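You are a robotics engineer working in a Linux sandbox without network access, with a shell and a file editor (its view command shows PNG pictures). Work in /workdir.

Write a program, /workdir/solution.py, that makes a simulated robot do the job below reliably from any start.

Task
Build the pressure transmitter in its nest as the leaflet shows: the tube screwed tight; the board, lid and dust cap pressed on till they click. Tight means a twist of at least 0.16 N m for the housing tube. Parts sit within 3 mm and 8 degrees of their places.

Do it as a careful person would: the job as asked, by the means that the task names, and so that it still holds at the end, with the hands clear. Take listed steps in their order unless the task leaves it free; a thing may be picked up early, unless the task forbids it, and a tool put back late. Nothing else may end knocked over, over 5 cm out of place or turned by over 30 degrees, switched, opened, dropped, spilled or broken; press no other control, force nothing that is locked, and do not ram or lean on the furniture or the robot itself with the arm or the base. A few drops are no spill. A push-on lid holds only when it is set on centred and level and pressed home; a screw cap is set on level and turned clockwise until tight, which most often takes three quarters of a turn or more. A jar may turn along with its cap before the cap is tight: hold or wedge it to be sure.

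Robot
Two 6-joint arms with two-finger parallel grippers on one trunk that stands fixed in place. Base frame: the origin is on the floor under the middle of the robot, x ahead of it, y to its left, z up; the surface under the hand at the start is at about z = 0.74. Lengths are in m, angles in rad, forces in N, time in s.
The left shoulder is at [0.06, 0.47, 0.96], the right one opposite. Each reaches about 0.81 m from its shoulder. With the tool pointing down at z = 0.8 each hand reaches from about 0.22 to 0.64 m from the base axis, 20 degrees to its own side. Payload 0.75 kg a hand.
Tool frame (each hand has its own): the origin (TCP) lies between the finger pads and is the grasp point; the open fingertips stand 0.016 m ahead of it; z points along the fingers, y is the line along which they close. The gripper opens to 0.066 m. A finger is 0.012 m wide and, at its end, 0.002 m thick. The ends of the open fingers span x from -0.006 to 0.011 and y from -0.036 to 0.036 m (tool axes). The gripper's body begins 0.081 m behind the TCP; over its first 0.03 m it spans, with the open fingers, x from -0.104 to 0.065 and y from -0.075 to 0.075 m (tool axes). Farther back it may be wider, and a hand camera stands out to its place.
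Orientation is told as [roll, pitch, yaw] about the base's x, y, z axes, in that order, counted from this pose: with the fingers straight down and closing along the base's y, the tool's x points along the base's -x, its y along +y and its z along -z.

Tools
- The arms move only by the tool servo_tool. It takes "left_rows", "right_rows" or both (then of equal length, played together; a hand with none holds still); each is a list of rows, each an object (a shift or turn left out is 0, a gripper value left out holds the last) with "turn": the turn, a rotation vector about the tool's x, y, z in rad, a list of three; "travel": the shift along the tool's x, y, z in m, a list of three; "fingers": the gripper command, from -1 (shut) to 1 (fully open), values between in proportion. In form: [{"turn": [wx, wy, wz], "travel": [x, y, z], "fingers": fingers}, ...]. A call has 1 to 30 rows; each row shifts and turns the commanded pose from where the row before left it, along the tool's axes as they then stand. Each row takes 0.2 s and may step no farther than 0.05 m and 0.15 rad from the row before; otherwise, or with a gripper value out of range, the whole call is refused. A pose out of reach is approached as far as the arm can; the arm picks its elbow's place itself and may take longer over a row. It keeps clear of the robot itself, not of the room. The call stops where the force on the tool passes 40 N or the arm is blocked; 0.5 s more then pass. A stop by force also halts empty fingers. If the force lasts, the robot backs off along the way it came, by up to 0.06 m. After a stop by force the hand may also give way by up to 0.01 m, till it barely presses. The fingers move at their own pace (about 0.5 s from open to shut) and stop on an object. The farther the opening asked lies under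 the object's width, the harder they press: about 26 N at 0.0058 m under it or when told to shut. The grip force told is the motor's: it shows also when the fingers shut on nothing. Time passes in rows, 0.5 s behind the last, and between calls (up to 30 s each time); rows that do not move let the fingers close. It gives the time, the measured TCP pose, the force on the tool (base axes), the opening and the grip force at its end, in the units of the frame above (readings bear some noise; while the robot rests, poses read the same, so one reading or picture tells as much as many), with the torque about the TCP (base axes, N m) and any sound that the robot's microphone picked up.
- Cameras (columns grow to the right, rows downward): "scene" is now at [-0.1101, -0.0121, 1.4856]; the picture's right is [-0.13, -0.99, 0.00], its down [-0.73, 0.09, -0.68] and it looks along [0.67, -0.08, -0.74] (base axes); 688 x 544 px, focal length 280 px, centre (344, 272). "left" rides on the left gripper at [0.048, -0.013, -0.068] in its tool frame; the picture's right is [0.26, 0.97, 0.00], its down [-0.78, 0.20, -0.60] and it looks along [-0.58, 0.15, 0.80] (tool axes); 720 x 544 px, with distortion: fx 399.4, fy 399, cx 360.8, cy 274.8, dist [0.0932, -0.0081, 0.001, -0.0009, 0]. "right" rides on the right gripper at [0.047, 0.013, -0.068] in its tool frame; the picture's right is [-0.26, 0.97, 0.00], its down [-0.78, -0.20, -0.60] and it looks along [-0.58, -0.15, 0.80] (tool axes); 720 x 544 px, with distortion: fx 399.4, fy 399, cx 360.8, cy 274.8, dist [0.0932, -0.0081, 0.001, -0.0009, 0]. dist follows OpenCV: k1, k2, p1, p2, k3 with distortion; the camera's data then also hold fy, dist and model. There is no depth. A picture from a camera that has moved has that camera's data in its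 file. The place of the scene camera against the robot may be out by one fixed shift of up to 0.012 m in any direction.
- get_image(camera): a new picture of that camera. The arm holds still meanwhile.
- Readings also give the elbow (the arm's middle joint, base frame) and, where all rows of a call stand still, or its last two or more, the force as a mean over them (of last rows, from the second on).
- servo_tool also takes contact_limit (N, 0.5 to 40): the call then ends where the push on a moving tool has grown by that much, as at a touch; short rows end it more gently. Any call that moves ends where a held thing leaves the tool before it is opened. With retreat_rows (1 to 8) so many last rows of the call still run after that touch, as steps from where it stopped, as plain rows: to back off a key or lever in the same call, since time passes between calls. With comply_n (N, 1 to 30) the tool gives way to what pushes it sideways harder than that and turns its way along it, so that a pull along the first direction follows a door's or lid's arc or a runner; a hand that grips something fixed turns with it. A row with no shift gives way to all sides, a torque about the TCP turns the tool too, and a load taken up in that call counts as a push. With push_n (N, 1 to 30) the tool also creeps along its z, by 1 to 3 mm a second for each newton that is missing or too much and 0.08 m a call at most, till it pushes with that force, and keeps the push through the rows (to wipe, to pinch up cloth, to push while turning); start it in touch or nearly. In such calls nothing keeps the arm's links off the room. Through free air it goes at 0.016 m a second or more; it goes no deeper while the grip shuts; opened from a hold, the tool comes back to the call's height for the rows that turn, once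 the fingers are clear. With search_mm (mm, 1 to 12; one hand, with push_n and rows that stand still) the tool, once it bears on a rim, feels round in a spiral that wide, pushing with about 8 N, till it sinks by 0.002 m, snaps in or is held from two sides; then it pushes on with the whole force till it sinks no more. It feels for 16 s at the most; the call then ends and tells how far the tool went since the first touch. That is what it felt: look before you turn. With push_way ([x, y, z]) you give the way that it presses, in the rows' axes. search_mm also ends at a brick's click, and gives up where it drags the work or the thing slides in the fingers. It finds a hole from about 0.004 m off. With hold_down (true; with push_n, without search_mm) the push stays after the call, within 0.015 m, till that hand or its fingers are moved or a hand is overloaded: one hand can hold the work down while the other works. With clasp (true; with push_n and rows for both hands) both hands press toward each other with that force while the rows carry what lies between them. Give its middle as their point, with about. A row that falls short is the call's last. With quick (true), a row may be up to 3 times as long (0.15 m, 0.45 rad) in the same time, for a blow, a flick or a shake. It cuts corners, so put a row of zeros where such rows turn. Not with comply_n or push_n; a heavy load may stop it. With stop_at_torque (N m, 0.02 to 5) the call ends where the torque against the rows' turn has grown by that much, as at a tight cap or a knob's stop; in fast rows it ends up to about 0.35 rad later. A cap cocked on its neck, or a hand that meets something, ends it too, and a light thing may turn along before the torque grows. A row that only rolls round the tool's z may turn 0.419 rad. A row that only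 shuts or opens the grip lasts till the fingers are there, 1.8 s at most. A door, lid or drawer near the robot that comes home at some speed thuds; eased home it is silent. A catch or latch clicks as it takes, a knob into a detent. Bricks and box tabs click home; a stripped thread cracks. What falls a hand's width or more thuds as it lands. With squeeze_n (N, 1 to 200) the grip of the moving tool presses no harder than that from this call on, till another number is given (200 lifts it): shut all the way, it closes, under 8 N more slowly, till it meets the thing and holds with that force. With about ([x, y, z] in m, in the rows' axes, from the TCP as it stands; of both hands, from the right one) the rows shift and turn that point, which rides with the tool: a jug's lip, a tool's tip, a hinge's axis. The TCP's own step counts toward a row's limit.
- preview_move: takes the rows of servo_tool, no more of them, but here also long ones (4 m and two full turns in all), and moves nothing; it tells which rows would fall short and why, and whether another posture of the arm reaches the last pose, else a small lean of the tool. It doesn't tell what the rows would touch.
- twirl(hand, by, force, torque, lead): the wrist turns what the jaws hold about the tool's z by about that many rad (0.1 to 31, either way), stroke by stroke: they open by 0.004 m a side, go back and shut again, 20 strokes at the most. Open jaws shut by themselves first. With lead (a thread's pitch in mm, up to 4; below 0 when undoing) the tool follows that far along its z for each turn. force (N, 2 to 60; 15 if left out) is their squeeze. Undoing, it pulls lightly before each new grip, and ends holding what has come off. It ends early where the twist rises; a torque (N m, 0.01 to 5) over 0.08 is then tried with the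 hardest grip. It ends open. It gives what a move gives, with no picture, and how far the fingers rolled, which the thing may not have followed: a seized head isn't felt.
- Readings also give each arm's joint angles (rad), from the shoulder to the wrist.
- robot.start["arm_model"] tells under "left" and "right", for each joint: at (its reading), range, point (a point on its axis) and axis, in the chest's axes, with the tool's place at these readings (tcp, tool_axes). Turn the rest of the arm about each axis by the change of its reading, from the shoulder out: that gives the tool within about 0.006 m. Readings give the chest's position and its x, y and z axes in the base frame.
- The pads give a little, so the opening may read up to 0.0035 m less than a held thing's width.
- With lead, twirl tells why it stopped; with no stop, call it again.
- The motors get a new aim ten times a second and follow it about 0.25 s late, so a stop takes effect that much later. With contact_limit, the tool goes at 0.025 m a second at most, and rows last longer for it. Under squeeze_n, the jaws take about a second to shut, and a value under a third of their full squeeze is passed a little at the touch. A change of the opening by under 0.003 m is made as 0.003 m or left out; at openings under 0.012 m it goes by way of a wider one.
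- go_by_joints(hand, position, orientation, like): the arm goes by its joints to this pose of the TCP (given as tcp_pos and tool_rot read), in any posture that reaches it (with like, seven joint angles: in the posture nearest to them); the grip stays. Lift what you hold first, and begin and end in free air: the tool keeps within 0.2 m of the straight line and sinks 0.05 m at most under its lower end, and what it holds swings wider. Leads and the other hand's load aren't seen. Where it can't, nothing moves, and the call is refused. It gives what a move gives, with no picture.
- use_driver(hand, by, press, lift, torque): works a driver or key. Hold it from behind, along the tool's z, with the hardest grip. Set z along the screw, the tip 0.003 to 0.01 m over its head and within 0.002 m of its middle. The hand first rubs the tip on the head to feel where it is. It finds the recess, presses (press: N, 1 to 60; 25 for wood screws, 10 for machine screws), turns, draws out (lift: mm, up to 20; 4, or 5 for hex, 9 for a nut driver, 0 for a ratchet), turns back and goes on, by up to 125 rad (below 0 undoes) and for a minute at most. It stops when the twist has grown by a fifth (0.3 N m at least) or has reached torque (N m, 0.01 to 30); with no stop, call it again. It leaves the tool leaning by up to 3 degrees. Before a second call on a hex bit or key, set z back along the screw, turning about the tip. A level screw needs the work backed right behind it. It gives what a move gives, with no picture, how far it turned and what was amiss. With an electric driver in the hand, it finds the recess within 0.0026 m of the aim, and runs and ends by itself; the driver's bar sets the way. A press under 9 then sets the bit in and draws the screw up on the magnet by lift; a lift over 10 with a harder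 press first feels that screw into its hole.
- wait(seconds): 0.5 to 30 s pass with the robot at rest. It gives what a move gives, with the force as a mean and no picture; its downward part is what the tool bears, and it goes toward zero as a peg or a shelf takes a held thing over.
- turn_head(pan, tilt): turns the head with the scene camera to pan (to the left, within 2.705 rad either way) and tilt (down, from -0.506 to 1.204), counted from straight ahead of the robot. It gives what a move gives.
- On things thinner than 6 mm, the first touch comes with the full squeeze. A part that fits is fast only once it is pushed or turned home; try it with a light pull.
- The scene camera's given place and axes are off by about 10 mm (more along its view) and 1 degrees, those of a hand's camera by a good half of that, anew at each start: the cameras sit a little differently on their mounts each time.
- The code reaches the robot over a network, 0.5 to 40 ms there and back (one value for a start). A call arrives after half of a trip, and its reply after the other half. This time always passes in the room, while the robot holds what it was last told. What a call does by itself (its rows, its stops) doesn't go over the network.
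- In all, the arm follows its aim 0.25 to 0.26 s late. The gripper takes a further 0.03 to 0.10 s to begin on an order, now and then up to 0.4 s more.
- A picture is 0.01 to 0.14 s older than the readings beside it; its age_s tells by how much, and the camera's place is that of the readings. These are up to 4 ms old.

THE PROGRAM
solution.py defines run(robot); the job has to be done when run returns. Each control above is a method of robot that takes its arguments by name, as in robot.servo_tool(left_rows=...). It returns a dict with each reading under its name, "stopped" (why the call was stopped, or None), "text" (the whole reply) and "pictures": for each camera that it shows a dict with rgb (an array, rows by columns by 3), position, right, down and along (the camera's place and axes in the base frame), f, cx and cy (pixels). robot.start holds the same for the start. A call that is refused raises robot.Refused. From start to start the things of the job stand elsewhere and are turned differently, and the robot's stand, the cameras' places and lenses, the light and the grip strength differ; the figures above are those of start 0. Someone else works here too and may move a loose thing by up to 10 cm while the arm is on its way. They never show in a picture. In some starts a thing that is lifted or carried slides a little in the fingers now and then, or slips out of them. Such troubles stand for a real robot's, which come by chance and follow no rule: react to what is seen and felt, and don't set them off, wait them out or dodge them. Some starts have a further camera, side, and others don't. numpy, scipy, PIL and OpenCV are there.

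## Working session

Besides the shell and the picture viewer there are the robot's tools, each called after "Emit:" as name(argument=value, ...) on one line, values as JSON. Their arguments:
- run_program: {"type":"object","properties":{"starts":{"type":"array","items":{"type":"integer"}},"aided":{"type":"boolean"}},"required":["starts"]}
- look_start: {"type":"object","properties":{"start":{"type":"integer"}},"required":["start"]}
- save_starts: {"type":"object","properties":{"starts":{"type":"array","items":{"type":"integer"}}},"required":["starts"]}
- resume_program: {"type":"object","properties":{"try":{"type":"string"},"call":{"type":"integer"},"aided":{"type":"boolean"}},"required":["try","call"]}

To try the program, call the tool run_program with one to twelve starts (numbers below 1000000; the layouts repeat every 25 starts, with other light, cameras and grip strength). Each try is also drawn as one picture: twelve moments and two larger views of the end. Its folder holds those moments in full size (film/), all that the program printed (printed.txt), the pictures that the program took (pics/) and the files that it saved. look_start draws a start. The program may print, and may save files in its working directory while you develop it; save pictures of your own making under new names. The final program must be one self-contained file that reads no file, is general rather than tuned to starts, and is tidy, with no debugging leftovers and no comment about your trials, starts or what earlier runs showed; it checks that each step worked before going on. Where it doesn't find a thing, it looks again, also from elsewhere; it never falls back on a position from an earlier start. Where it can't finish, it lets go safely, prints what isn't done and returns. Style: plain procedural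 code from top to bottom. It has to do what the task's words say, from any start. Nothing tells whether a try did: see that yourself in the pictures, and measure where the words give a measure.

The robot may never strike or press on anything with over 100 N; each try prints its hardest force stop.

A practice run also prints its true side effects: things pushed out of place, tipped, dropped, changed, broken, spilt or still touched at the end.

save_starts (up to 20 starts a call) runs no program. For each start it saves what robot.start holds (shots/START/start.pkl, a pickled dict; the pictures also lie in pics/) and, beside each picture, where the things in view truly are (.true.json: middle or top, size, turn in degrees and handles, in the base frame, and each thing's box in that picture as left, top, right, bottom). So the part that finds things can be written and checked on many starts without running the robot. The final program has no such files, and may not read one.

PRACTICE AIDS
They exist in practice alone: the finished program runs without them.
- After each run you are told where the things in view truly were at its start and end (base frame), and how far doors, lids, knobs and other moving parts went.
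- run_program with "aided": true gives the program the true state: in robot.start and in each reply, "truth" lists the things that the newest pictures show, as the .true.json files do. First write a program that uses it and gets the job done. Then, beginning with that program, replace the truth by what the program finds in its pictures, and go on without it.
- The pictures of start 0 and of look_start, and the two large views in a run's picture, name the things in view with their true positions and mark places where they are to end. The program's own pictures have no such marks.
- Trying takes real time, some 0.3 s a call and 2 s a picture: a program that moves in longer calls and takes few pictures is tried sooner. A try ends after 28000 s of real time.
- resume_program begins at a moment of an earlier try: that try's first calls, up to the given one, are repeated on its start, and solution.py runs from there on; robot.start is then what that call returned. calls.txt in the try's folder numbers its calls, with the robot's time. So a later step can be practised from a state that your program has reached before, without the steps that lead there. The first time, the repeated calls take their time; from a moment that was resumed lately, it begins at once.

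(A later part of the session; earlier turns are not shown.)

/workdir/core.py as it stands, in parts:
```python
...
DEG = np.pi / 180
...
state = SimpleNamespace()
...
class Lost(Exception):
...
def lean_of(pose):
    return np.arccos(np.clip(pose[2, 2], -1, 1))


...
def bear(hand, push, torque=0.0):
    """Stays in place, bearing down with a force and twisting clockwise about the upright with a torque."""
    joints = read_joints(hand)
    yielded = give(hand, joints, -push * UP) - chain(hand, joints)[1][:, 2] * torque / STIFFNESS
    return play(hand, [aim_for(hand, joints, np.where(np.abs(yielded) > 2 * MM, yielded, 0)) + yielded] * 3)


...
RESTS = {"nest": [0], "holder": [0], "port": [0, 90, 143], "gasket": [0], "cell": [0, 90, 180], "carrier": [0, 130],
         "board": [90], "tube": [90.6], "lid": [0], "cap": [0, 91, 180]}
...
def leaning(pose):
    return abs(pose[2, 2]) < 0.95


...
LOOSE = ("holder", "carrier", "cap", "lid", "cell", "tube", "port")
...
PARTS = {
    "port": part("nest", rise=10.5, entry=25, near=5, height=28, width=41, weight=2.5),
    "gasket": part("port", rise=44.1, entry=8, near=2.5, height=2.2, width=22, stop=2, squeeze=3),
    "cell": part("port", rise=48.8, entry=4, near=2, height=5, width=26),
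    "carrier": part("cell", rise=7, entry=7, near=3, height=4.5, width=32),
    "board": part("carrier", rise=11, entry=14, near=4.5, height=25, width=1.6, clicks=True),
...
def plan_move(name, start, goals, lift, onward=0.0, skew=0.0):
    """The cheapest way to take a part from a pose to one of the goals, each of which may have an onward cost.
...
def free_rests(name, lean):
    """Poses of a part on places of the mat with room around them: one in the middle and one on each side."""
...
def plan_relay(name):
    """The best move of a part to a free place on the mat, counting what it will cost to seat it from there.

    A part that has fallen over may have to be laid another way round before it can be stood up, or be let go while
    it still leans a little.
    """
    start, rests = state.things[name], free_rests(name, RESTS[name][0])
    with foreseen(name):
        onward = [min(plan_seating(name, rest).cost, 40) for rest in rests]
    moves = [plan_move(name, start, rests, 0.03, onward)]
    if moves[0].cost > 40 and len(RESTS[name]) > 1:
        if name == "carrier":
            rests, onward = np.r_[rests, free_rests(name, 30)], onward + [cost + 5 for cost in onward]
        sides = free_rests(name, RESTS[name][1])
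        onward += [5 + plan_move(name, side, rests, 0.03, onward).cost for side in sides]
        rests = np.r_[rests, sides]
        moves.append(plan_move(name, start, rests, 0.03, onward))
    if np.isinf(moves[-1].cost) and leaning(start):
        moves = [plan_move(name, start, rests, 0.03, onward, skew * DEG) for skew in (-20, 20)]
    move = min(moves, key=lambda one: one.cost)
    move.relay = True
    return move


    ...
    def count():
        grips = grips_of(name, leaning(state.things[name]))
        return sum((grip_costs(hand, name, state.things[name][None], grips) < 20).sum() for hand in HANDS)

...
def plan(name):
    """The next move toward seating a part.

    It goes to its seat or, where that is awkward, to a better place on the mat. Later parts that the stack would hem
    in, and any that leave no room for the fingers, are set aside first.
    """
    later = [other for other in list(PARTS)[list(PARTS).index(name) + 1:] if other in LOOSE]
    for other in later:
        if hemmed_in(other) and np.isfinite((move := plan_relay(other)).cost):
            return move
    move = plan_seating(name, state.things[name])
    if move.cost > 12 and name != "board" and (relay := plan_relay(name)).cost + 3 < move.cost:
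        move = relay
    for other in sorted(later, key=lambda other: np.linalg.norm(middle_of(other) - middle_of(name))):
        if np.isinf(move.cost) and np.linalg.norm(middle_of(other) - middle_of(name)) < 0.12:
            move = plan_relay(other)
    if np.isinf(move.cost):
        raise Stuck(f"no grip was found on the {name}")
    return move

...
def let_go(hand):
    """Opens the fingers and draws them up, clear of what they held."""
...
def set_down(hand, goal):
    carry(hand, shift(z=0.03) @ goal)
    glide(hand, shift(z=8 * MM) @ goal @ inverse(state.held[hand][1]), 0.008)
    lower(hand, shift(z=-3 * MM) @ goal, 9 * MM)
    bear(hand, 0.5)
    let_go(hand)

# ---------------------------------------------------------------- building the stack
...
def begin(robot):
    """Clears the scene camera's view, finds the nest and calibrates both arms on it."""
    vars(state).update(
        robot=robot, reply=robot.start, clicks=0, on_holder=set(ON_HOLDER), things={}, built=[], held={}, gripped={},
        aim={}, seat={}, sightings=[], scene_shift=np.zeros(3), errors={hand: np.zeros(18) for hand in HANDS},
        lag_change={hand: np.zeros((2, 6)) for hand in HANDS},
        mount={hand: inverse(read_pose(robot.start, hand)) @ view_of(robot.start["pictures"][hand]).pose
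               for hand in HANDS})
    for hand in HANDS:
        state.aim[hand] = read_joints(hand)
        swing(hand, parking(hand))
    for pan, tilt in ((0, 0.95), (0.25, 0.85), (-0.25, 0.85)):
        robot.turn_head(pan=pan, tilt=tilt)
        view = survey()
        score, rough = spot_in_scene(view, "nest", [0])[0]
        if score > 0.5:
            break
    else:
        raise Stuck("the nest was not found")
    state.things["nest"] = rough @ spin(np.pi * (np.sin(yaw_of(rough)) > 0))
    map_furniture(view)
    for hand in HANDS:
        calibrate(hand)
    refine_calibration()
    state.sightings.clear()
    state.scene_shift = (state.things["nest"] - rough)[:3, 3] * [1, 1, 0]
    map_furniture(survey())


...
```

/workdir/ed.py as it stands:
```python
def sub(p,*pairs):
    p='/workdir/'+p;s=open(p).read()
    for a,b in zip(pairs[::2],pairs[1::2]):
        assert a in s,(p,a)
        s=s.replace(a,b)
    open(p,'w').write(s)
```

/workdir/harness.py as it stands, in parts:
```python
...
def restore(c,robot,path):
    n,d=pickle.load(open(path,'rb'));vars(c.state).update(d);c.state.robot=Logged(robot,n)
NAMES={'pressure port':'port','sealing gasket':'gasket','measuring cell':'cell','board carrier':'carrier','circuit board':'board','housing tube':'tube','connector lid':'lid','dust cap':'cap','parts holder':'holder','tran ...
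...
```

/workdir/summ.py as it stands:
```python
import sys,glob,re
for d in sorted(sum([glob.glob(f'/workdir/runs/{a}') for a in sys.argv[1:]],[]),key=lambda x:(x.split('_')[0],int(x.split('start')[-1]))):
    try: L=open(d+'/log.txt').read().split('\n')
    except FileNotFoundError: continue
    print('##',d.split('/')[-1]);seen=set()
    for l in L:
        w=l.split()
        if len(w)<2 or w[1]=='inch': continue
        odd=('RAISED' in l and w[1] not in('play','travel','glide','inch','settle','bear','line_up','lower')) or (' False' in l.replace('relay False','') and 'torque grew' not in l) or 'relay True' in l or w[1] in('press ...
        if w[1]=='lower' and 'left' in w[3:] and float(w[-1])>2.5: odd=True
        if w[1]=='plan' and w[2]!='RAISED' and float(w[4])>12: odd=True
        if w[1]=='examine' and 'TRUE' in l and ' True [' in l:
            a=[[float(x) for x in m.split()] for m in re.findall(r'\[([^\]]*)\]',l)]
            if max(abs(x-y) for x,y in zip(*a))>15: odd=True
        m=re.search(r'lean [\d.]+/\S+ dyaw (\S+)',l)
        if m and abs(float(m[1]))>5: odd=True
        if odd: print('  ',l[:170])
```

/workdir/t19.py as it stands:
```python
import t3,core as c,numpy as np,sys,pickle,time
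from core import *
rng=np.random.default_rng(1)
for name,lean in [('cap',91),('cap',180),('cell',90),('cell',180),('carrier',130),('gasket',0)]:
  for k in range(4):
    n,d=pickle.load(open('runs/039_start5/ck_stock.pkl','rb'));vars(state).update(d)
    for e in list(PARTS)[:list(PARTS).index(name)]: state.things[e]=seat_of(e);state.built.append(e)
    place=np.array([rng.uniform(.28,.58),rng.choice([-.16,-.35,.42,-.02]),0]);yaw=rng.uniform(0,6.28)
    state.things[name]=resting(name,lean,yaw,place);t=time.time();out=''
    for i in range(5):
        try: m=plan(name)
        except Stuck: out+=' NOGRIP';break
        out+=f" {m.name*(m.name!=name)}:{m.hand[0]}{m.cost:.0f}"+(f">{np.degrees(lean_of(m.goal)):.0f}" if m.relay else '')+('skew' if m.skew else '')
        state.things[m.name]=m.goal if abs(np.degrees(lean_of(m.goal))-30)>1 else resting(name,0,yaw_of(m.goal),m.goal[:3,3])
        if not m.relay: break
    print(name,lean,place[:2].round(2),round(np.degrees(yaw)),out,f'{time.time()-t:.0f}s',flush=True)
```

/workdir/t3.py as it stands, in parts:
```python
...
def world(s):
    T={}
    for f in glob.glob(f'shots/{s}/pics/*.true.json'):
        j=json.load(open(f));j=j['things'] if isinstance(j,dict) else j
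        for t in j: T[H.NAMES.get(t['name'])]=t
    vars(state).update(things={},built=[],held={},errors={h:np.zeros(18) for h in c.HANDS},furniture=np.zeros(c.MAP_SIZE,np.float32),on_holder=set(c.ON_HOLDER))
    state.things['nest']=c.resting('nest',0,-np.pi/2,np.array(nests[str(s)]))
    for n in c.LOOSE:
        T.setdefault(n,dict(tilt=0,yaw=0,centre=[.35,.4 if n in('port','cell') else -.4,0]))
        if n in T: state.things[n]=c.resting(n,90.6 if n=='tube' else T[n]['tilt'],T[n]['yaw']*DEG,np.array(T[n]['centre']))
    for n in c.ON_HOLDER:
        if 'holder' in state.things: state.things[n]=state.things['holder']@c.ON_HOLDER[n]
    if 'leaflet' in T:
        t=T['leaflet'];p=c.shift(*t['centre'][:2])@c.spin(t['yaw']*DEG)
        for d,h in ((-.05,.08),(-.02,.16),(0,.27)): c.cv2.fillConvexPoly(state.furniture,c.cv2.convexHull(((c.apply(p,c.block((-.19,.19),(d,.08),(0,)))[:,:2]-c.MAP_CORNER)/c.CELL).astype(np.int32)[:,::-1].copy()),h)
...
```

```bash
cd /workdir && python3 - <<'EOF'
s=open('src/70_plan.py').read()
a=s.index('    moves = [plan_move(name, start, rests, 0.03, onward)]');b=s.index('    move.relay = True')
s=s[:a]+'''    move = plan_move(name, start, rests, 0.03, onward)
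    for lean in [30] * (name == "carrier") + RESTS[name][1:]:
        if move.cost > 40 and lean < lean_of(start) / DEG + 10:
            more = free_rests(name, lean)
            onward += [5 + plan_move(name, rest, rests, 0.03, onward).cost for rest in more]
            rests = np.r_[rests, more]
            move = plan_move(name, start, rests, 0.03, onward)
    for skew in (-20, 20):
        if np.isinf(move.cost) and leaning(start):
            move = plan_move(name, start, rests, 0.03, onward, skew * DEG)
'''+s[b:]
open('src/70_plan.py','w').write(s)
from ed import sub
sub('src/70_plan.py','''    later = [other for other in list(PARTS)[list(PARTS).index(name) + 1:] if other in LOOSE]
''','''    later = [other for other in list(PARTS)[list(PARTS).index(name) + 1:]
             if other in LOOSE and state.relays.count(other) < 2]
''')
sub('src/90_run.py','things={}, built=[], held={}, gripped={},\n        aim={},','things={}, built=[], relays=[],\n        held={}, gripped={}, aim={},')
sub('src/80_handle.py','''    bear(hand, 0.5)
    let_go(hand)''','''    bear(hand, 0.5)
    state.relays.append(state.held[hand][0])
    let_go(hand)''')
sub('t19.py',"vars(state).update(d)","vars(state).update(d,relays=[])","rng.choice([-.16,-.35,.42,-.02])","rng.choice([-.16,-.35,.42,-.2])","        if not m.relay: break","        state.relays.append(m.name)\n        if not m.relay: break")
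sub('t15.py',"vars(state).update(d)","vars(state).update(d,relays=[])")
sub('t14.py',"vars(state).update(d)","vars(state).update(d,relays=[])")
sub('t3.py',"things={},built=[]","things={},relays=[],built=[]")
sub('harness.py',"vars(c.state).update(d);c.state.robot=Logged","c.state.relays=[];vars(c.state).update(d);c.state.robot=Logged")
EOF
python3 build.py; grep -n -A7 "^def begin" core.py; python3 t19.py; cp full.py solution.py
```

```text
1719:def begin(robot):
1720-    """Clears the scene camera's view, finds the nest and calibrates both arms on it."""
1721-    vars(state).update(
1722-        robot=robot, reply=robot.start, clicks=0, on_holder=set(ON_HOLDER), things={}, built=[], relays=[],
1723-        held={}, gripped={}, aim={}, seat={}, sightings=[], scene_shift=np.zeros(3), errors={hand: np.zeros(18) for hand in HANDS},
1724-        lag_change={hand: np.zeros((2, 6)) for hand in HANDS},
1725-        mount={hand: inverse(read_pose(robot.start, hand)) @ view_of(robot.start["pictures"][hand]).pose
1726-               for hand in HANDS})
cap 91 [ 0.43 -0.2 ] 52  :r12 4s
cap 91 [ 0.56 -0.2 ] 112  :r19>91 :r8 4s
cap 91 [ 0.41 -0.35] 147  :r10 0s
cap 91 [ 0.44 -0.2 ] 10  :r13 4s
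cap 180 [ 0.51 -0.2 ] 119  :r27>91 :r9 4s
cap 180 [0.52 0.42] 109  :l35>91 :r9 4s
cap 180 [ 0.42 -0.2 ] 145  :r27>91 :r9 4s
cap 180 [ 0.34 -0.16] 94  :r27>91 :r8 4s
cell 90 [ 0.51 -0.16] 175  :r12 4s
cell 90 [ 0.57 -0.35] 346  :r17>90 :r9 5s
cell 90 [ 0.5  -0.35] 100  :r9 0s
cell 90 [0.33 0.42] 349  :l9 0s
cell 180 [ 0.43 -0.35] 224  :r32>90 :r11 6s
cell 180 [ 0.51 -0.16] 221  :r33>90 :r11 6s
cell 180 [ 0.56 -0.35] 190  :r34>90 :r9 5s
cell 180 [ 0.42 -0.16] 22  :r32>180 :r26>90 :r10 12s
carrier 130 [ 0.47 -0.2 ] 213  :r29>130 :r22>30 :r5 21s
carrier 130 [ 0.36 -0.2 ] 302  :r28>130 :r22>30 :r5 21s
carrier 130 [0.43 0.42] 271  :l29>130 :l22>30 :l1 21s
carrier 130 [0.32 0.42] 295  :l29>130 :l22>30 :l1 21s
gasket 0 [ 0.48 -0.2 ] 69  :r7 0s
gasket 0 [ 0.52 -0.2 ] 69  :r6 0s
gasket 0 [ 0.3  -0.16] 310  :l7 0s
gasket 0 [ 0.54 -0.2 ] 170  :r6 0s
```

Emit:
run_program(starts=[9,10,11,12,13,15], aided=true)

```text
start 9: the program ran to its end; ended at 1105 s after 732 calls; force stops 0; side effects: none; picture: runs/041_start9/film.png
truly, at the start (base frame, m): pressure port middle [0.336, 0.283, 0.766], turned -59.0 degrees; sealing gasket middle [0.568, 0.359, 0.772], turned -61.0 degrees; measuring cell middle [0.603, 0.215, 0.747], turned 21.0 degrees; board carrier middle [0.459, 0.285, 0.752], turned 70.0 degrees; circuit board middle [0.584, 0.328, 0.781], turned -61.0 degrees; housing tube middle [0.492, 0.098, 0.761], turned 76.0 degrees; connector lid middle [0.487, -0.058, 0.754], turned 129.0 degrees; dust cap middle [0.449, -0.116, 0.748], turned 134.0 degrees; parts holder middle [0.563, 0.368, 0.757], turned -61.0 degrees
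truly, at the end (base frame, m): pressure port middle [0.5, 0.2, 0.777], turned -32.0 degrees; housing tube middle [0.5, 0.2, 0.825], turned 33.0 degrees; connector lid middle [0.5, 0.2, 0.873], turned 144.0 degrees; dust cap middle [0.5, 0.2, 0.883], turned 176.0 degrees; parts holder middle [0.563, 0.368, 0.757], turned -61.0 degrees

start 10: the program ran to its end; ended at 1001 s after 661 calls; force stops 0; side effects: none; picture: runs/041_start10/film.png
truly, at the start (base frame, m): pressure port middle [0.56, 0.168, 0.766], turned -15.0 degrees; sealing gasket middle [0.471, 0.292, 0.772], turned -66.0 degrees; measuring cell middle [0.376, 0.083, 0.747], turned -26.0 degrees; board carrier middle [0.586, 0.069, 0.752], turned 56.0 degrees; circuit board middle [0.486, 0.261, 0.781], turned -66.0 degrees; housing tube middle [0.587, -0.163, 0.761], turned -130.0 degrees; connector lid middle [0.36, 0.144, 0.754], turned -175.0 degrees; dust cap middle [0.355, -0.178, 0.748], turned -100.0 degrees; parts holder middle [0.467, 0.302, 0.757], turned -66.0 degrees
truly, at the end (base frame, m): pressure port middle [0.5, 0.1, 0.777], turned -32.0 degrees; housing tube middle [0.5, 0.1, 0.825], turned -132.0 degrees; connector lid middle [0.5, 0.1, 0.873], turned -174.0 degrees; dust cap middle [0.5, 0.1, 0.883], turned -102.0 degrees; parts holder middle [0.468, 0.302, 0.757], turned -65.0 degrees

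start 11: the program ran to its end; ended at 1147 s after 755 calls; force stops 0; side effects: none; picture: runs/041_start11/film.png
truly, at the start (base frame, m): pressure port middle [0.565, 0.261, 0.766], turned 16.0 degrees; sealing gasket middle [0.351, 0.114, 0.772], turned -72.0 degrees; measuring cell middle [0.442, 0.204, 0.747], turned 30.0 degrees; board carrier middle [0.529, 0.104, 0.752], turned 68.0 degrees; circuit board middle [0.362, 0.081, 0.781], turned -72.0 degrees; housing tube middle [0.368, -0.139, 0.761], turned 114.0 degrees; connector lid middle [0.39, -0.034, 0.754], turned -28.0 degrees; dust cap middle [0.578, -0.101, 0.748], turned 148.0 degrees; parts holder middle [0.348, 0.124, 0.757], turned -72.0 degrees; transmitter leaflet middle [0.733, 0.124, 0.873], turned -86.0 degrees
truly, at the end (base frame, m): pressure port middle [0.45, 0.05, 0.777], turned -152.0 degrees; housing tube middle [0.45, 0.05, 0.825], turned -146.0 degrees; connector lid middle [0.45, 0.05, 0.873], turned -39.0 degrees; dust cap middle [0.45, 0.05, 0.883], turned 155.0 degrees; parts holder middle [0.348, 0.124, 0.757], turned -72.0 degrees

start 12: the program ran to its end; ended at 1081 s after 747 calls; force stops 0; side effects: none; picture: runs/041_start12/film.png
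truly, at the start (base frame, m): pressure port middle [0.417, 0.297, 0.766], turned -45.0 degrees; sealing gasket middle [0.317, 0.133, 0.772], turned -64.0 degrees; measuring cell middle [0.483, 0.112, 0.747], turned 26.0 degrees; board carrier middle [0.421, -0.19, 0.752], turned -162.0 degrees; circuit board middle [0.332, 0.101, 0.781], turned -64.0 degrees; housing tube middle [0.666, -0.276, 0.761], turned 104.0 degrees; connector lid middle [0.58, -0.286, 0.754], turned -162.0 degrees; dust cap middle [0.42, -0.354, 0.748], turned 93.0 degrees; parts holder middle [0.312, 0.142, 0.757], turned -64.0 degrees; transmitter leaflet middle [0.707, 0.033, 0.873], turned -107.0 degrees
truly, at the end (base frame, m): pressure port middle [0.45, -0.05, 0.777], turned 148.0 degrees; housing tube middle [0.45, -0.05, 0.825], turned -16.0 degrees; connector lid middle [0.45, -0.05, 0.873], turned -133.0 degrees; dust cap middle [0.45, -0.05, 0.883], turned 145.0 degrees; parts holder middle [0.313, 0.142, 0.757], turned -63.0 degrees

start 13: the program ran to its end; ended at 1040 s after 722 calls; force stops 0; side effects: none; picture: runs/041_start13/film.png
truly, at the start (base frame, m): pressure port middle [0.463, -0.098, 0.766], turned 123.0 degrees; sealing gasket middle [0.512, 0.231, 0.772], turned -113.0 degrees; measuring cell middle [0.543, 0.109, 0.747], turned -1.0 degrees; board carrier middle [0.422, 0.131, 0.752], turned 180.0 degrees; circuit board middle [0.498, 0.199, 0.781], turned -113.0 degrees; housing tube middle [0.372, -0.063, 0.761], turned 108.0 degrees; connector lid middle [0.588, -0.16, 0.754], turned 118.0 degrees; dust cap middle [0.592, -0.021, 0.748], turned -72.0 degrees; parts holder middle [0.516, 0.24, 0.757],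 turned -113.0 degrees
truly, at the end (base frame, m): pressure port middle [0.45, 0.0, 0.777], turned 149.0 degrees; housing tube middle [0.45, 0.0, 0.825], turned -177.0 degrees; connector lid middle [0.45, 0.0, 0.873], turned 132.0 degrees; dust cap middle [0.45, 0.0, 0.883], turned -118.0 degrees; parts holder middle [0.516, 0.24, 0.757], turned -113.0 degrees

start 15: the program ran to its end; ended at 970 s after 676 calls; force stops 0; side effects: none; picture: runs/041_start15/film.png
truly, at the start (base frame, m): pressure port middle [0.489, 0.321, 0.766], turned 135.0 degrees; sealing gasket middle [0.366, 0.199, 0.772], turned -88.0 degrees; measuring cell middle [0.518, 0.108, 0.747], turned -119.0 degrees; board carrier middle [0.515, -0.118, 0.752], turned 88.0 degrees; circuit board middle [0.367, 0.164, 0.781], turned -88.0 degrees; housing tube middle [0.411, -0.291, 0.761], turned 136.0 degrees; connector lid middle [0.494, 0.183, 0.754], turned 149.0 degrees; dust cap middle [0.431, -0.18, 0.748], turned -2.0 degrees; parts holder middle [0.366, 0.209, 0.757], turned -88.0 degrees
truly, at the end (base frame, m): pressure port middle [0.45, 0.0, 0.777], turned 89.0 degrees; housing tube middle [0.45, 0.0, 0.825], turned -174.0 degrees; connector lid middle [0.45, 0.0, 0.873], turned 134.0 degrees; dust cap middle [0.45, 0.0, 0.883], turned 11.0 degrees; parts holder middle [0.367, 0.207, 0.757], turned -87.0 degrees
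```

```bash
cd /workdir; python3 summ.py '041*'; grep -h "is_tight\|HEARD" runs/041*/log.txt | awk '{$1="";print}' | sort | uniq -c; for d in runs/041*; do grep -B1 is_tight $d/log.txt | head -1 | cut -c1-140; done; cp core.py solution.py
```

```text
## 041_start9
   351 plan   tube cost 11.64 left relay True q [-0.67  1.    0.94 -0.11  1.16  1.19] [-0.97  0.91  1.12 -0.01  1.    0.08] w40 skew 0.00
   379 lower left  6 calls left 4.5
   386 fasten  False tube
   405 insert left RAISED Lost() w0.0
   410 fasten  False tube
   723 press_with_tips left  
   END ['port', 'gasket', 'cell', 'carrier', 'board', 'tube', 'lid', 'cap'] 732 calls 1079 s; clock 1105.4
## 041_start10
   65 plan   carrier cost 3.91 left relay True q [-0.65  1.08  0.85  0.04  0.79 -0.09] [-0.96  0.77  1.48 -0.08  0.47  0.15] w32 skew 0.00
   106 lower left  10 calls left 3.0
   END ['port', 'gasket', 'cell', 'carrier', 'board', 'tube', 'lid', 'cap'] 661 calls 1010 s; clock 1001.3
## 041_start11
   62 examine   tube False [ 387.   -144.    760.45] lean 91 TRUE [ 368 -139  761] yaw 114.0 tilt 91
   67 find   tube True [ 363.59 -144.76  760.14] lean 91 TRUE [ 368 -139  761] yaw 114.0 tilt 91
   122 travel left False 
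   371 resight   tube False [ 363.59 -144.76  760.14] lean 91 TRUE [ 368 -139  761] yaw 114.0 tilt 91
   371 pick right RAISED Lost() w66.0
   375 fasten  False tube
   381 resight   tube False [ 362.98 -145.    760.62] lean 91 TRUE [ 368 -139  761] yaw 114.0 tilt 91
   381 pick right RAISED Lost() w66.0
   385 fasten  False tube
   391 resight   tube False [ 363.28 -144.7   760.33] lean 91 TRUE [ 368 -139  761] yaw 114.0 tilt 91
   391 pick right RAISED Lost() w66.0
   395 fasten  False tube
   401 resight   tube False [ 363.53 -145.39  760.35] lean 90 TRUE [ 368 -139  761] yaw 114.0 tilt 91
   401 pick right RAISED Lost() w66.0
   405 fasten  False tube
   411 resight   tube False [ 362.95 -144.84  760.38] lean 91 TRUE [ 368 -139  761] yaw 114.0 tilt 91
   411 pick right RAISED Lost() w66.0
   415 fasten  False tube
   746 press_with_tips right  
   END ['port', 'gasket', 'cell', 'carrier', 'board', 'tube', 'lid', 'cap'] 755 calls 1147 s; clock 1147.2
## 041_start12
   381 plan   tube cost 20.43 right relay True q [ 0.29  1.07  0.81  0.1   1.   -1.59] [ 0.77  0.47  2.02 -0.28  0.42 -0.57] w40 skew 0.00
   422 fasten  False tube
   502 travel right False 
   502 travel right False 
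   738 press_with_tips right  
   END ['port', 'gasket', 'cell', 'carrier', 'board', 'tube', 'lid', 'cap'] 747 calls 1072 s; clock 1080.8
## 041_start13
   136 plan   cap cost 9.99 right relay True q [ 0.66  1.12  0.85  0.14  0.56 -0.22] [ 1.24  0.84  1.42 -0.87  0.69  1.62] w18 skew 0.00
   END ['port', 'gasket', 'cell', 'carrier', 'board', 'tube', 'lid', 'cap'] 722 calls 1057 s; clock 1039.5
## 041_start15
   508 settle right False 7 calls [ 0.4  0.8  4.6 -0.5  2.  -2.4]
   END ['port', 'gasket', 'cell', 'carrier', 'board', 'tube', 'lid', 'cap'] 676 calls 1013 s; clock 969.9
     18  HEARD snap
      1  HEARD thud
      3  is_tight left True
      3  is_tight right True
539 bear left True (4, 0.44999999999999996) z[498.82 105.25 849.33] F[12.8, -11.3, 4.6] twist 0.38 w39.0
575 bear left True (4, 0.44999999999999996) z[459.82  48.96 848.44] F[9.4, -10.0, 5.6] twist 0.33 w39.4
580 bear right True (4, 0.44999999999999996) z[448.55 -53.83 850.17] F[0.7, -1.2, 1.5] twist 0.33 w39.3
579 bear right True (4, 0.44999999999999996) z[460.76  -7.62 851.83] F[8.7, 10.4, 4.2] twist 0.34 w38.9
525 bear right True (4, 0.44999999999999996) z[452.49  -1.79 851.13] F[12.2, 15.2, 4.4] twist 0.38 w39.2
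560 bear left True (4, 0.44999999999999996) z[503.86 197.48 849.54] F[4.1, -2.6, 2.6] twist 0.35 w38.9
```

Emit:
run_program(starts=[66,67,68,69,71,72])

```text
start 66: the program ran to its end; ended at 1004 s after 674 calls; force stops 0; side effects: none; picture: runs/042_start66/film.png
truly, at the start (base frame, m): pressure port middle [0.571, -0.173, 0.766], turned -157.0 degrees; sealing gasket middle [0.354, 0.075, 0.772], turned -83.0 degrees; measuring cell middle [0.57, 0.122, 0.747], turned 149.0 degrees; board carrier middle [0.454, 0.102, 0.752], turned -54.0 degrees; circuit board middle [0.359, 0.04, 0.781], turned -83.0 degrees; housing tube middle [0.606, -0.301, 0.761], turned 165.0 degrees; connector lid middle [0.356, -0.185, 0.754], turned -57.0 degrees; dust cap middle [0.344, -0.066, 0.748], turned -40.0 degrees; parts holder middle [0.353, 0.085, 0.757], turned -83.0 degrees; transmitter leaflet middle [0.749, -0.009, 0.873], turned -97.0 degrees
truly, at the end (base frame, m): pressure port middle [0.45, -0.1, 0.777], turned -152.0 degrees; housing tube middle [0.45, -0.1, 0.825], turned 148.0 degrees; connector lid middle [0.45, -0.1, 0.873], turned -57.0 degrees; dust cap middle [0.45, -0.1, 0.883], turned -60.0 degrees; parts holder middle [0.353, 0.085, 0.757], turned -83.0 degrees

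start 67: the program ran to its end; ended at 1084 s after 746 calls; force stops 0; side effects: none; picture: runs/042_start67/film.png
truly, at the start (base frame, m): pressure port middle [0.361, 0.093, 0.766], turned 148.0 degrees; sealing gasket middle [0.436, 0.138, 0.772], turned -90.0 degrees; measuring cell middle [0.351, -0.153, 0.747], turned -167.0 degrees; board carrier middle [0.371, 0.018, 0.752], turned -91.0 degrees; circuit board middle [0.436, 0.103, 0.781], turned -90.0 degrees; housing tube middle [0.508, -0.144, 0.761], turned -146.0 degrees; connector lid middle [0.467, -0.243, 0.754], turned 19.0 degrees; dust cap middle [0.53, -0.042, 0.748], turned 138.0 degrees; parts holder middle [0.436, 0.148, 0.757], turned -90.0 degrees; transmitter leaflet middle [0.704, -0.1, 0.873], turned -91.0 degrees
truly, at the end (base frame, m): pressure port middle [0.45, -0.05, 0.777], turned 28.0 degrees; housing tube middle [0.45, -0.05, 0.825], turned -139.0 degrees; connector lid middle [0.45, -0.05, 0.873], turned 34.0 degrees; dust cap middle [0.45, -0.05, 0.883], turned 123.0 degrees; parts holder middle [0.437, 0.148, 0.757], turned -89.0 degrees

start 68: the program ran to its end; ended at 1000 s after 683 calls; force stops 0; side effects: none; picture: runs/042_start68/film.png
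truly, at the start (base frame, m): pressure port middle [0.358, 0.097, 0.766], turned -75.0 degrees; sealing gasket middle [0.575, 0.107, 0.772], turned -83.0 degrees; measuring cell middle [0.489, -0.234, 0.747], turned 164.0 degrees; board carrier middle [0.482, 0.163, 0.752], turned 139.0 degrees; circuit board middle [0.58, 0.072, 0.781], turned -83.0 degrees; housing tube middle [0.554, -0.027, 0.761], turned 24.0 degrees; connector lid middle [0.502, -0.167, 0.754], turned -40.0 degrees; dust cap middle [0.568, -0.111, 0.748], turned 100.0 degrees; parts holder middle [0.574, 0.117, 0.757], turned -83.0 degrees
truly, at the end (base frame, m): pressure port middle [0.45, -0.05, 0.777], turned -32.0 degrees; housing tube middle [0.45, -0.05, 0.825], turned 137.0 degrees; connector lid middle [0.45, -0.05, 0.873], turned -25.0 degrees; dust cap middle [0.45, -0.05, 0.883], turned 116.0 degrees

start 69: the program ran to its end; ended at 828 s after 605 calls; force stops 0; side effects: none; picture: runs/042_start69/film.png
truly, at the start (base frame, m): pressure port middle [0.316, 0.06, 0.766], turned -44.0 degrees; sealing gasket middle [0.462, -0.007, 0.772], turned -68.0 degrees; measuring cell middle [0.605, 0.105, 0.747], turned 4.0 degrees; board carrier middle [0.566, 0.015, 0.752], turned 113.0 degrees; circuit board middle [0.475, -0.04, 0.781], turned -68.0 degrees; housing tube middle [0.531, -0.298, 0.76], turned 5.0 degrees; connector lid middle [0.362, -0.141, 0.754], turned 60.0 degrees; dust cap middle [0.45, -0.513, 0.748], turned -92.0 degrees; parts holder middle [0.458, 0.002, 0.757], turned -68.0 degrees
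truly, at the end (base frame, m): pressure port middle [0.5, -0.2, 0.777], turned -30.0 degrees; sealing gasket middle [0.5, -0.199, 0.797], turned -150.0 degrees; measuring cell middle [0.5, -0.199, 0.806], turned -54.0 degrees; board carrier middle [0.501, -0.205, 0.821], turned 101.0 degrees; circuit board middle [0.473, -0.037, 0.78], turned -69.0 degrees; housing tube middle [0.531, -0.298, 0.76], turned 5.0 degrees; connector lid middle [0.362, -0.141, 0.754], turned 60.0 degrees; dust cap middle [0.45, -0.513, 0.748], turned -92.0 degrees
Stopped: no grip was found on the board. Not done: board, tube, lid, cap.

start 71: the program ran to its end; ended at 43 s after 28 calls; force stops 0; side effects: none; picture: runs/042_start71/film.png
truly, at the start (base frame, m): pressure port middle [0.321, 0.218, 0.766], turned -114.0 degrees; sealing gasket middle [0.517, 0.221, 0.772], turned -57.0 degrees; measuring cell middle [0.571, -0.019, 0.747], turned 156.0 degrees; board carrier middle [0.518, 0.082, 0.752], turned 136.0 degrees; circuit board middle [0.536, 0.191, 0.781], turned -57.0 degrees; housing tube middle [0.489, -0.079, 0.761], turned -8.0 degrees; connector lid middle [0.32, -0.253, 0.754], turned -174.0 degrees; dust cap middle [0.446, -0.285, 0.748], turned 28.0 degrees; parts holder middle [0.511, 0.229, 0.757], turned -57.0 degrees
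truly, at the end (base frame, m): pressure port middle [0.321, 0.218, 0.766], turned -114.0 degrees; sealing gasket middle [0.517, 0.221, 0.772], turned -57.0 degrees; measuring cell middle [0.571, -0.019, 0.747], turned 156.0 degrees; board carrier middle [0.518, 0.082, 0.752], turned 136.0 degrees; circuit board middle [0.536, 0.191, 0.781], turned -57.0 degrees; housing tube middle [0.489, -0.079, 0.761], turned -8.0 degrees; connector lid middle [0.32, -0.253, 0.754], turned -174.0 degrees; dust cap middle [0.446, -0.285, 0.748], turned 28.0 degrees; parts holder middle [0.511, 0.229, 0.757], turned -57.0 degrees
Stopped: the left arm could not be calibrated on the nest. Not done: port, gasket, cell, carrier, board, tube, lid, cap.

start 72: the program ran to its end; ended at 1139 s after 796 calls; force stops 0; side effects: none; picture: runs/042_start72/film.png
truly, at the start (base frame, m): pressure port middle [0.577, 0.298, 0.766], turned 153.0 degrees; sealing gasket middle [0.553, 0.161, 0.772], turned -68.0 degrees; measuring cell middle [0.39, -0.04, 0.747], turned -137.0 degrees; board carrier middle [0.29, 0.142, 0.752], turned 20.0 degrees; circuit board middle [0.566, 0.129, 0.781], turned -68.0 degrees; housing tube middle [0.633, -0.33, 0.761], turned 26.0 degrees; connector lid middle [0.452, -0.22, 0.754], turned -133.0 degrees; dust cap middle [0.59, 0.059, 0.748], turned 54.0 degrees; parts holder middle [0.55, 0.171, 0.757], turned -68.0 degrees; transmitter leaflet middle [0.776, 0.098, 0.873], turned -90.0 degrees
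truly, at the end (base frame, m): pressure port middle [0.5, 0.0, 0.777], turned -152.0 degrees; housing tube middle [0.5, 0.0, 0.825], turned -155.0 degrees; connector lid middle [0.5, 0.0, 0.873], turned -103.0 degrees; dust cap middle [0.5, 0.0, 0.883], turned 60.0 degrees
```

```bash
cd /workdir && ls && wc -l src/*.py && ls tries 2>/dev/null | tail -20
```

```text
__pycache__
build.py
bundle.pkl
bundle.py
ck.py
collect.py
core.py
crop.py
dev.py
dims.py
drop.py
ed.py
errm.py
exp.py
fing.py
fing2.py
fing3.py
full.py
harness.py
jm.py
kin.py
lagdata.py
lagplot.py
mont.py
nests.json
nests.py
ov.py
pic.py
pics
plot.py
prof.py
rp.py
runs
shapes.py
shots
solution.py
src
start0
stiff.py
summ.py
t1.py
t10.py
t11.py
t12.py
t13.py
t14.py
t15.py
t16.py
t17.py
t18.py
t19.py
t2.py
t3.py
t4.py
t5.py
t6.py
t7.py
t8.py
t9.py
tab.py
tru.py
txt.py
v
vis.py
   94 src/10_head.py
   74 src/20_shapes.py
  239 src/30_arm.py
  111 src/35_room.py
  238 src/40_vision.py
  138 src/45_colour.py
  122 src/50_calib.py
  145 src/60_find.py
  205 src/70_plan.py
  137 src/80_handle.py
  151 src/82_insert.py
   61 src/85_screw.py
  109 src/90_run.py
 1824 total
```

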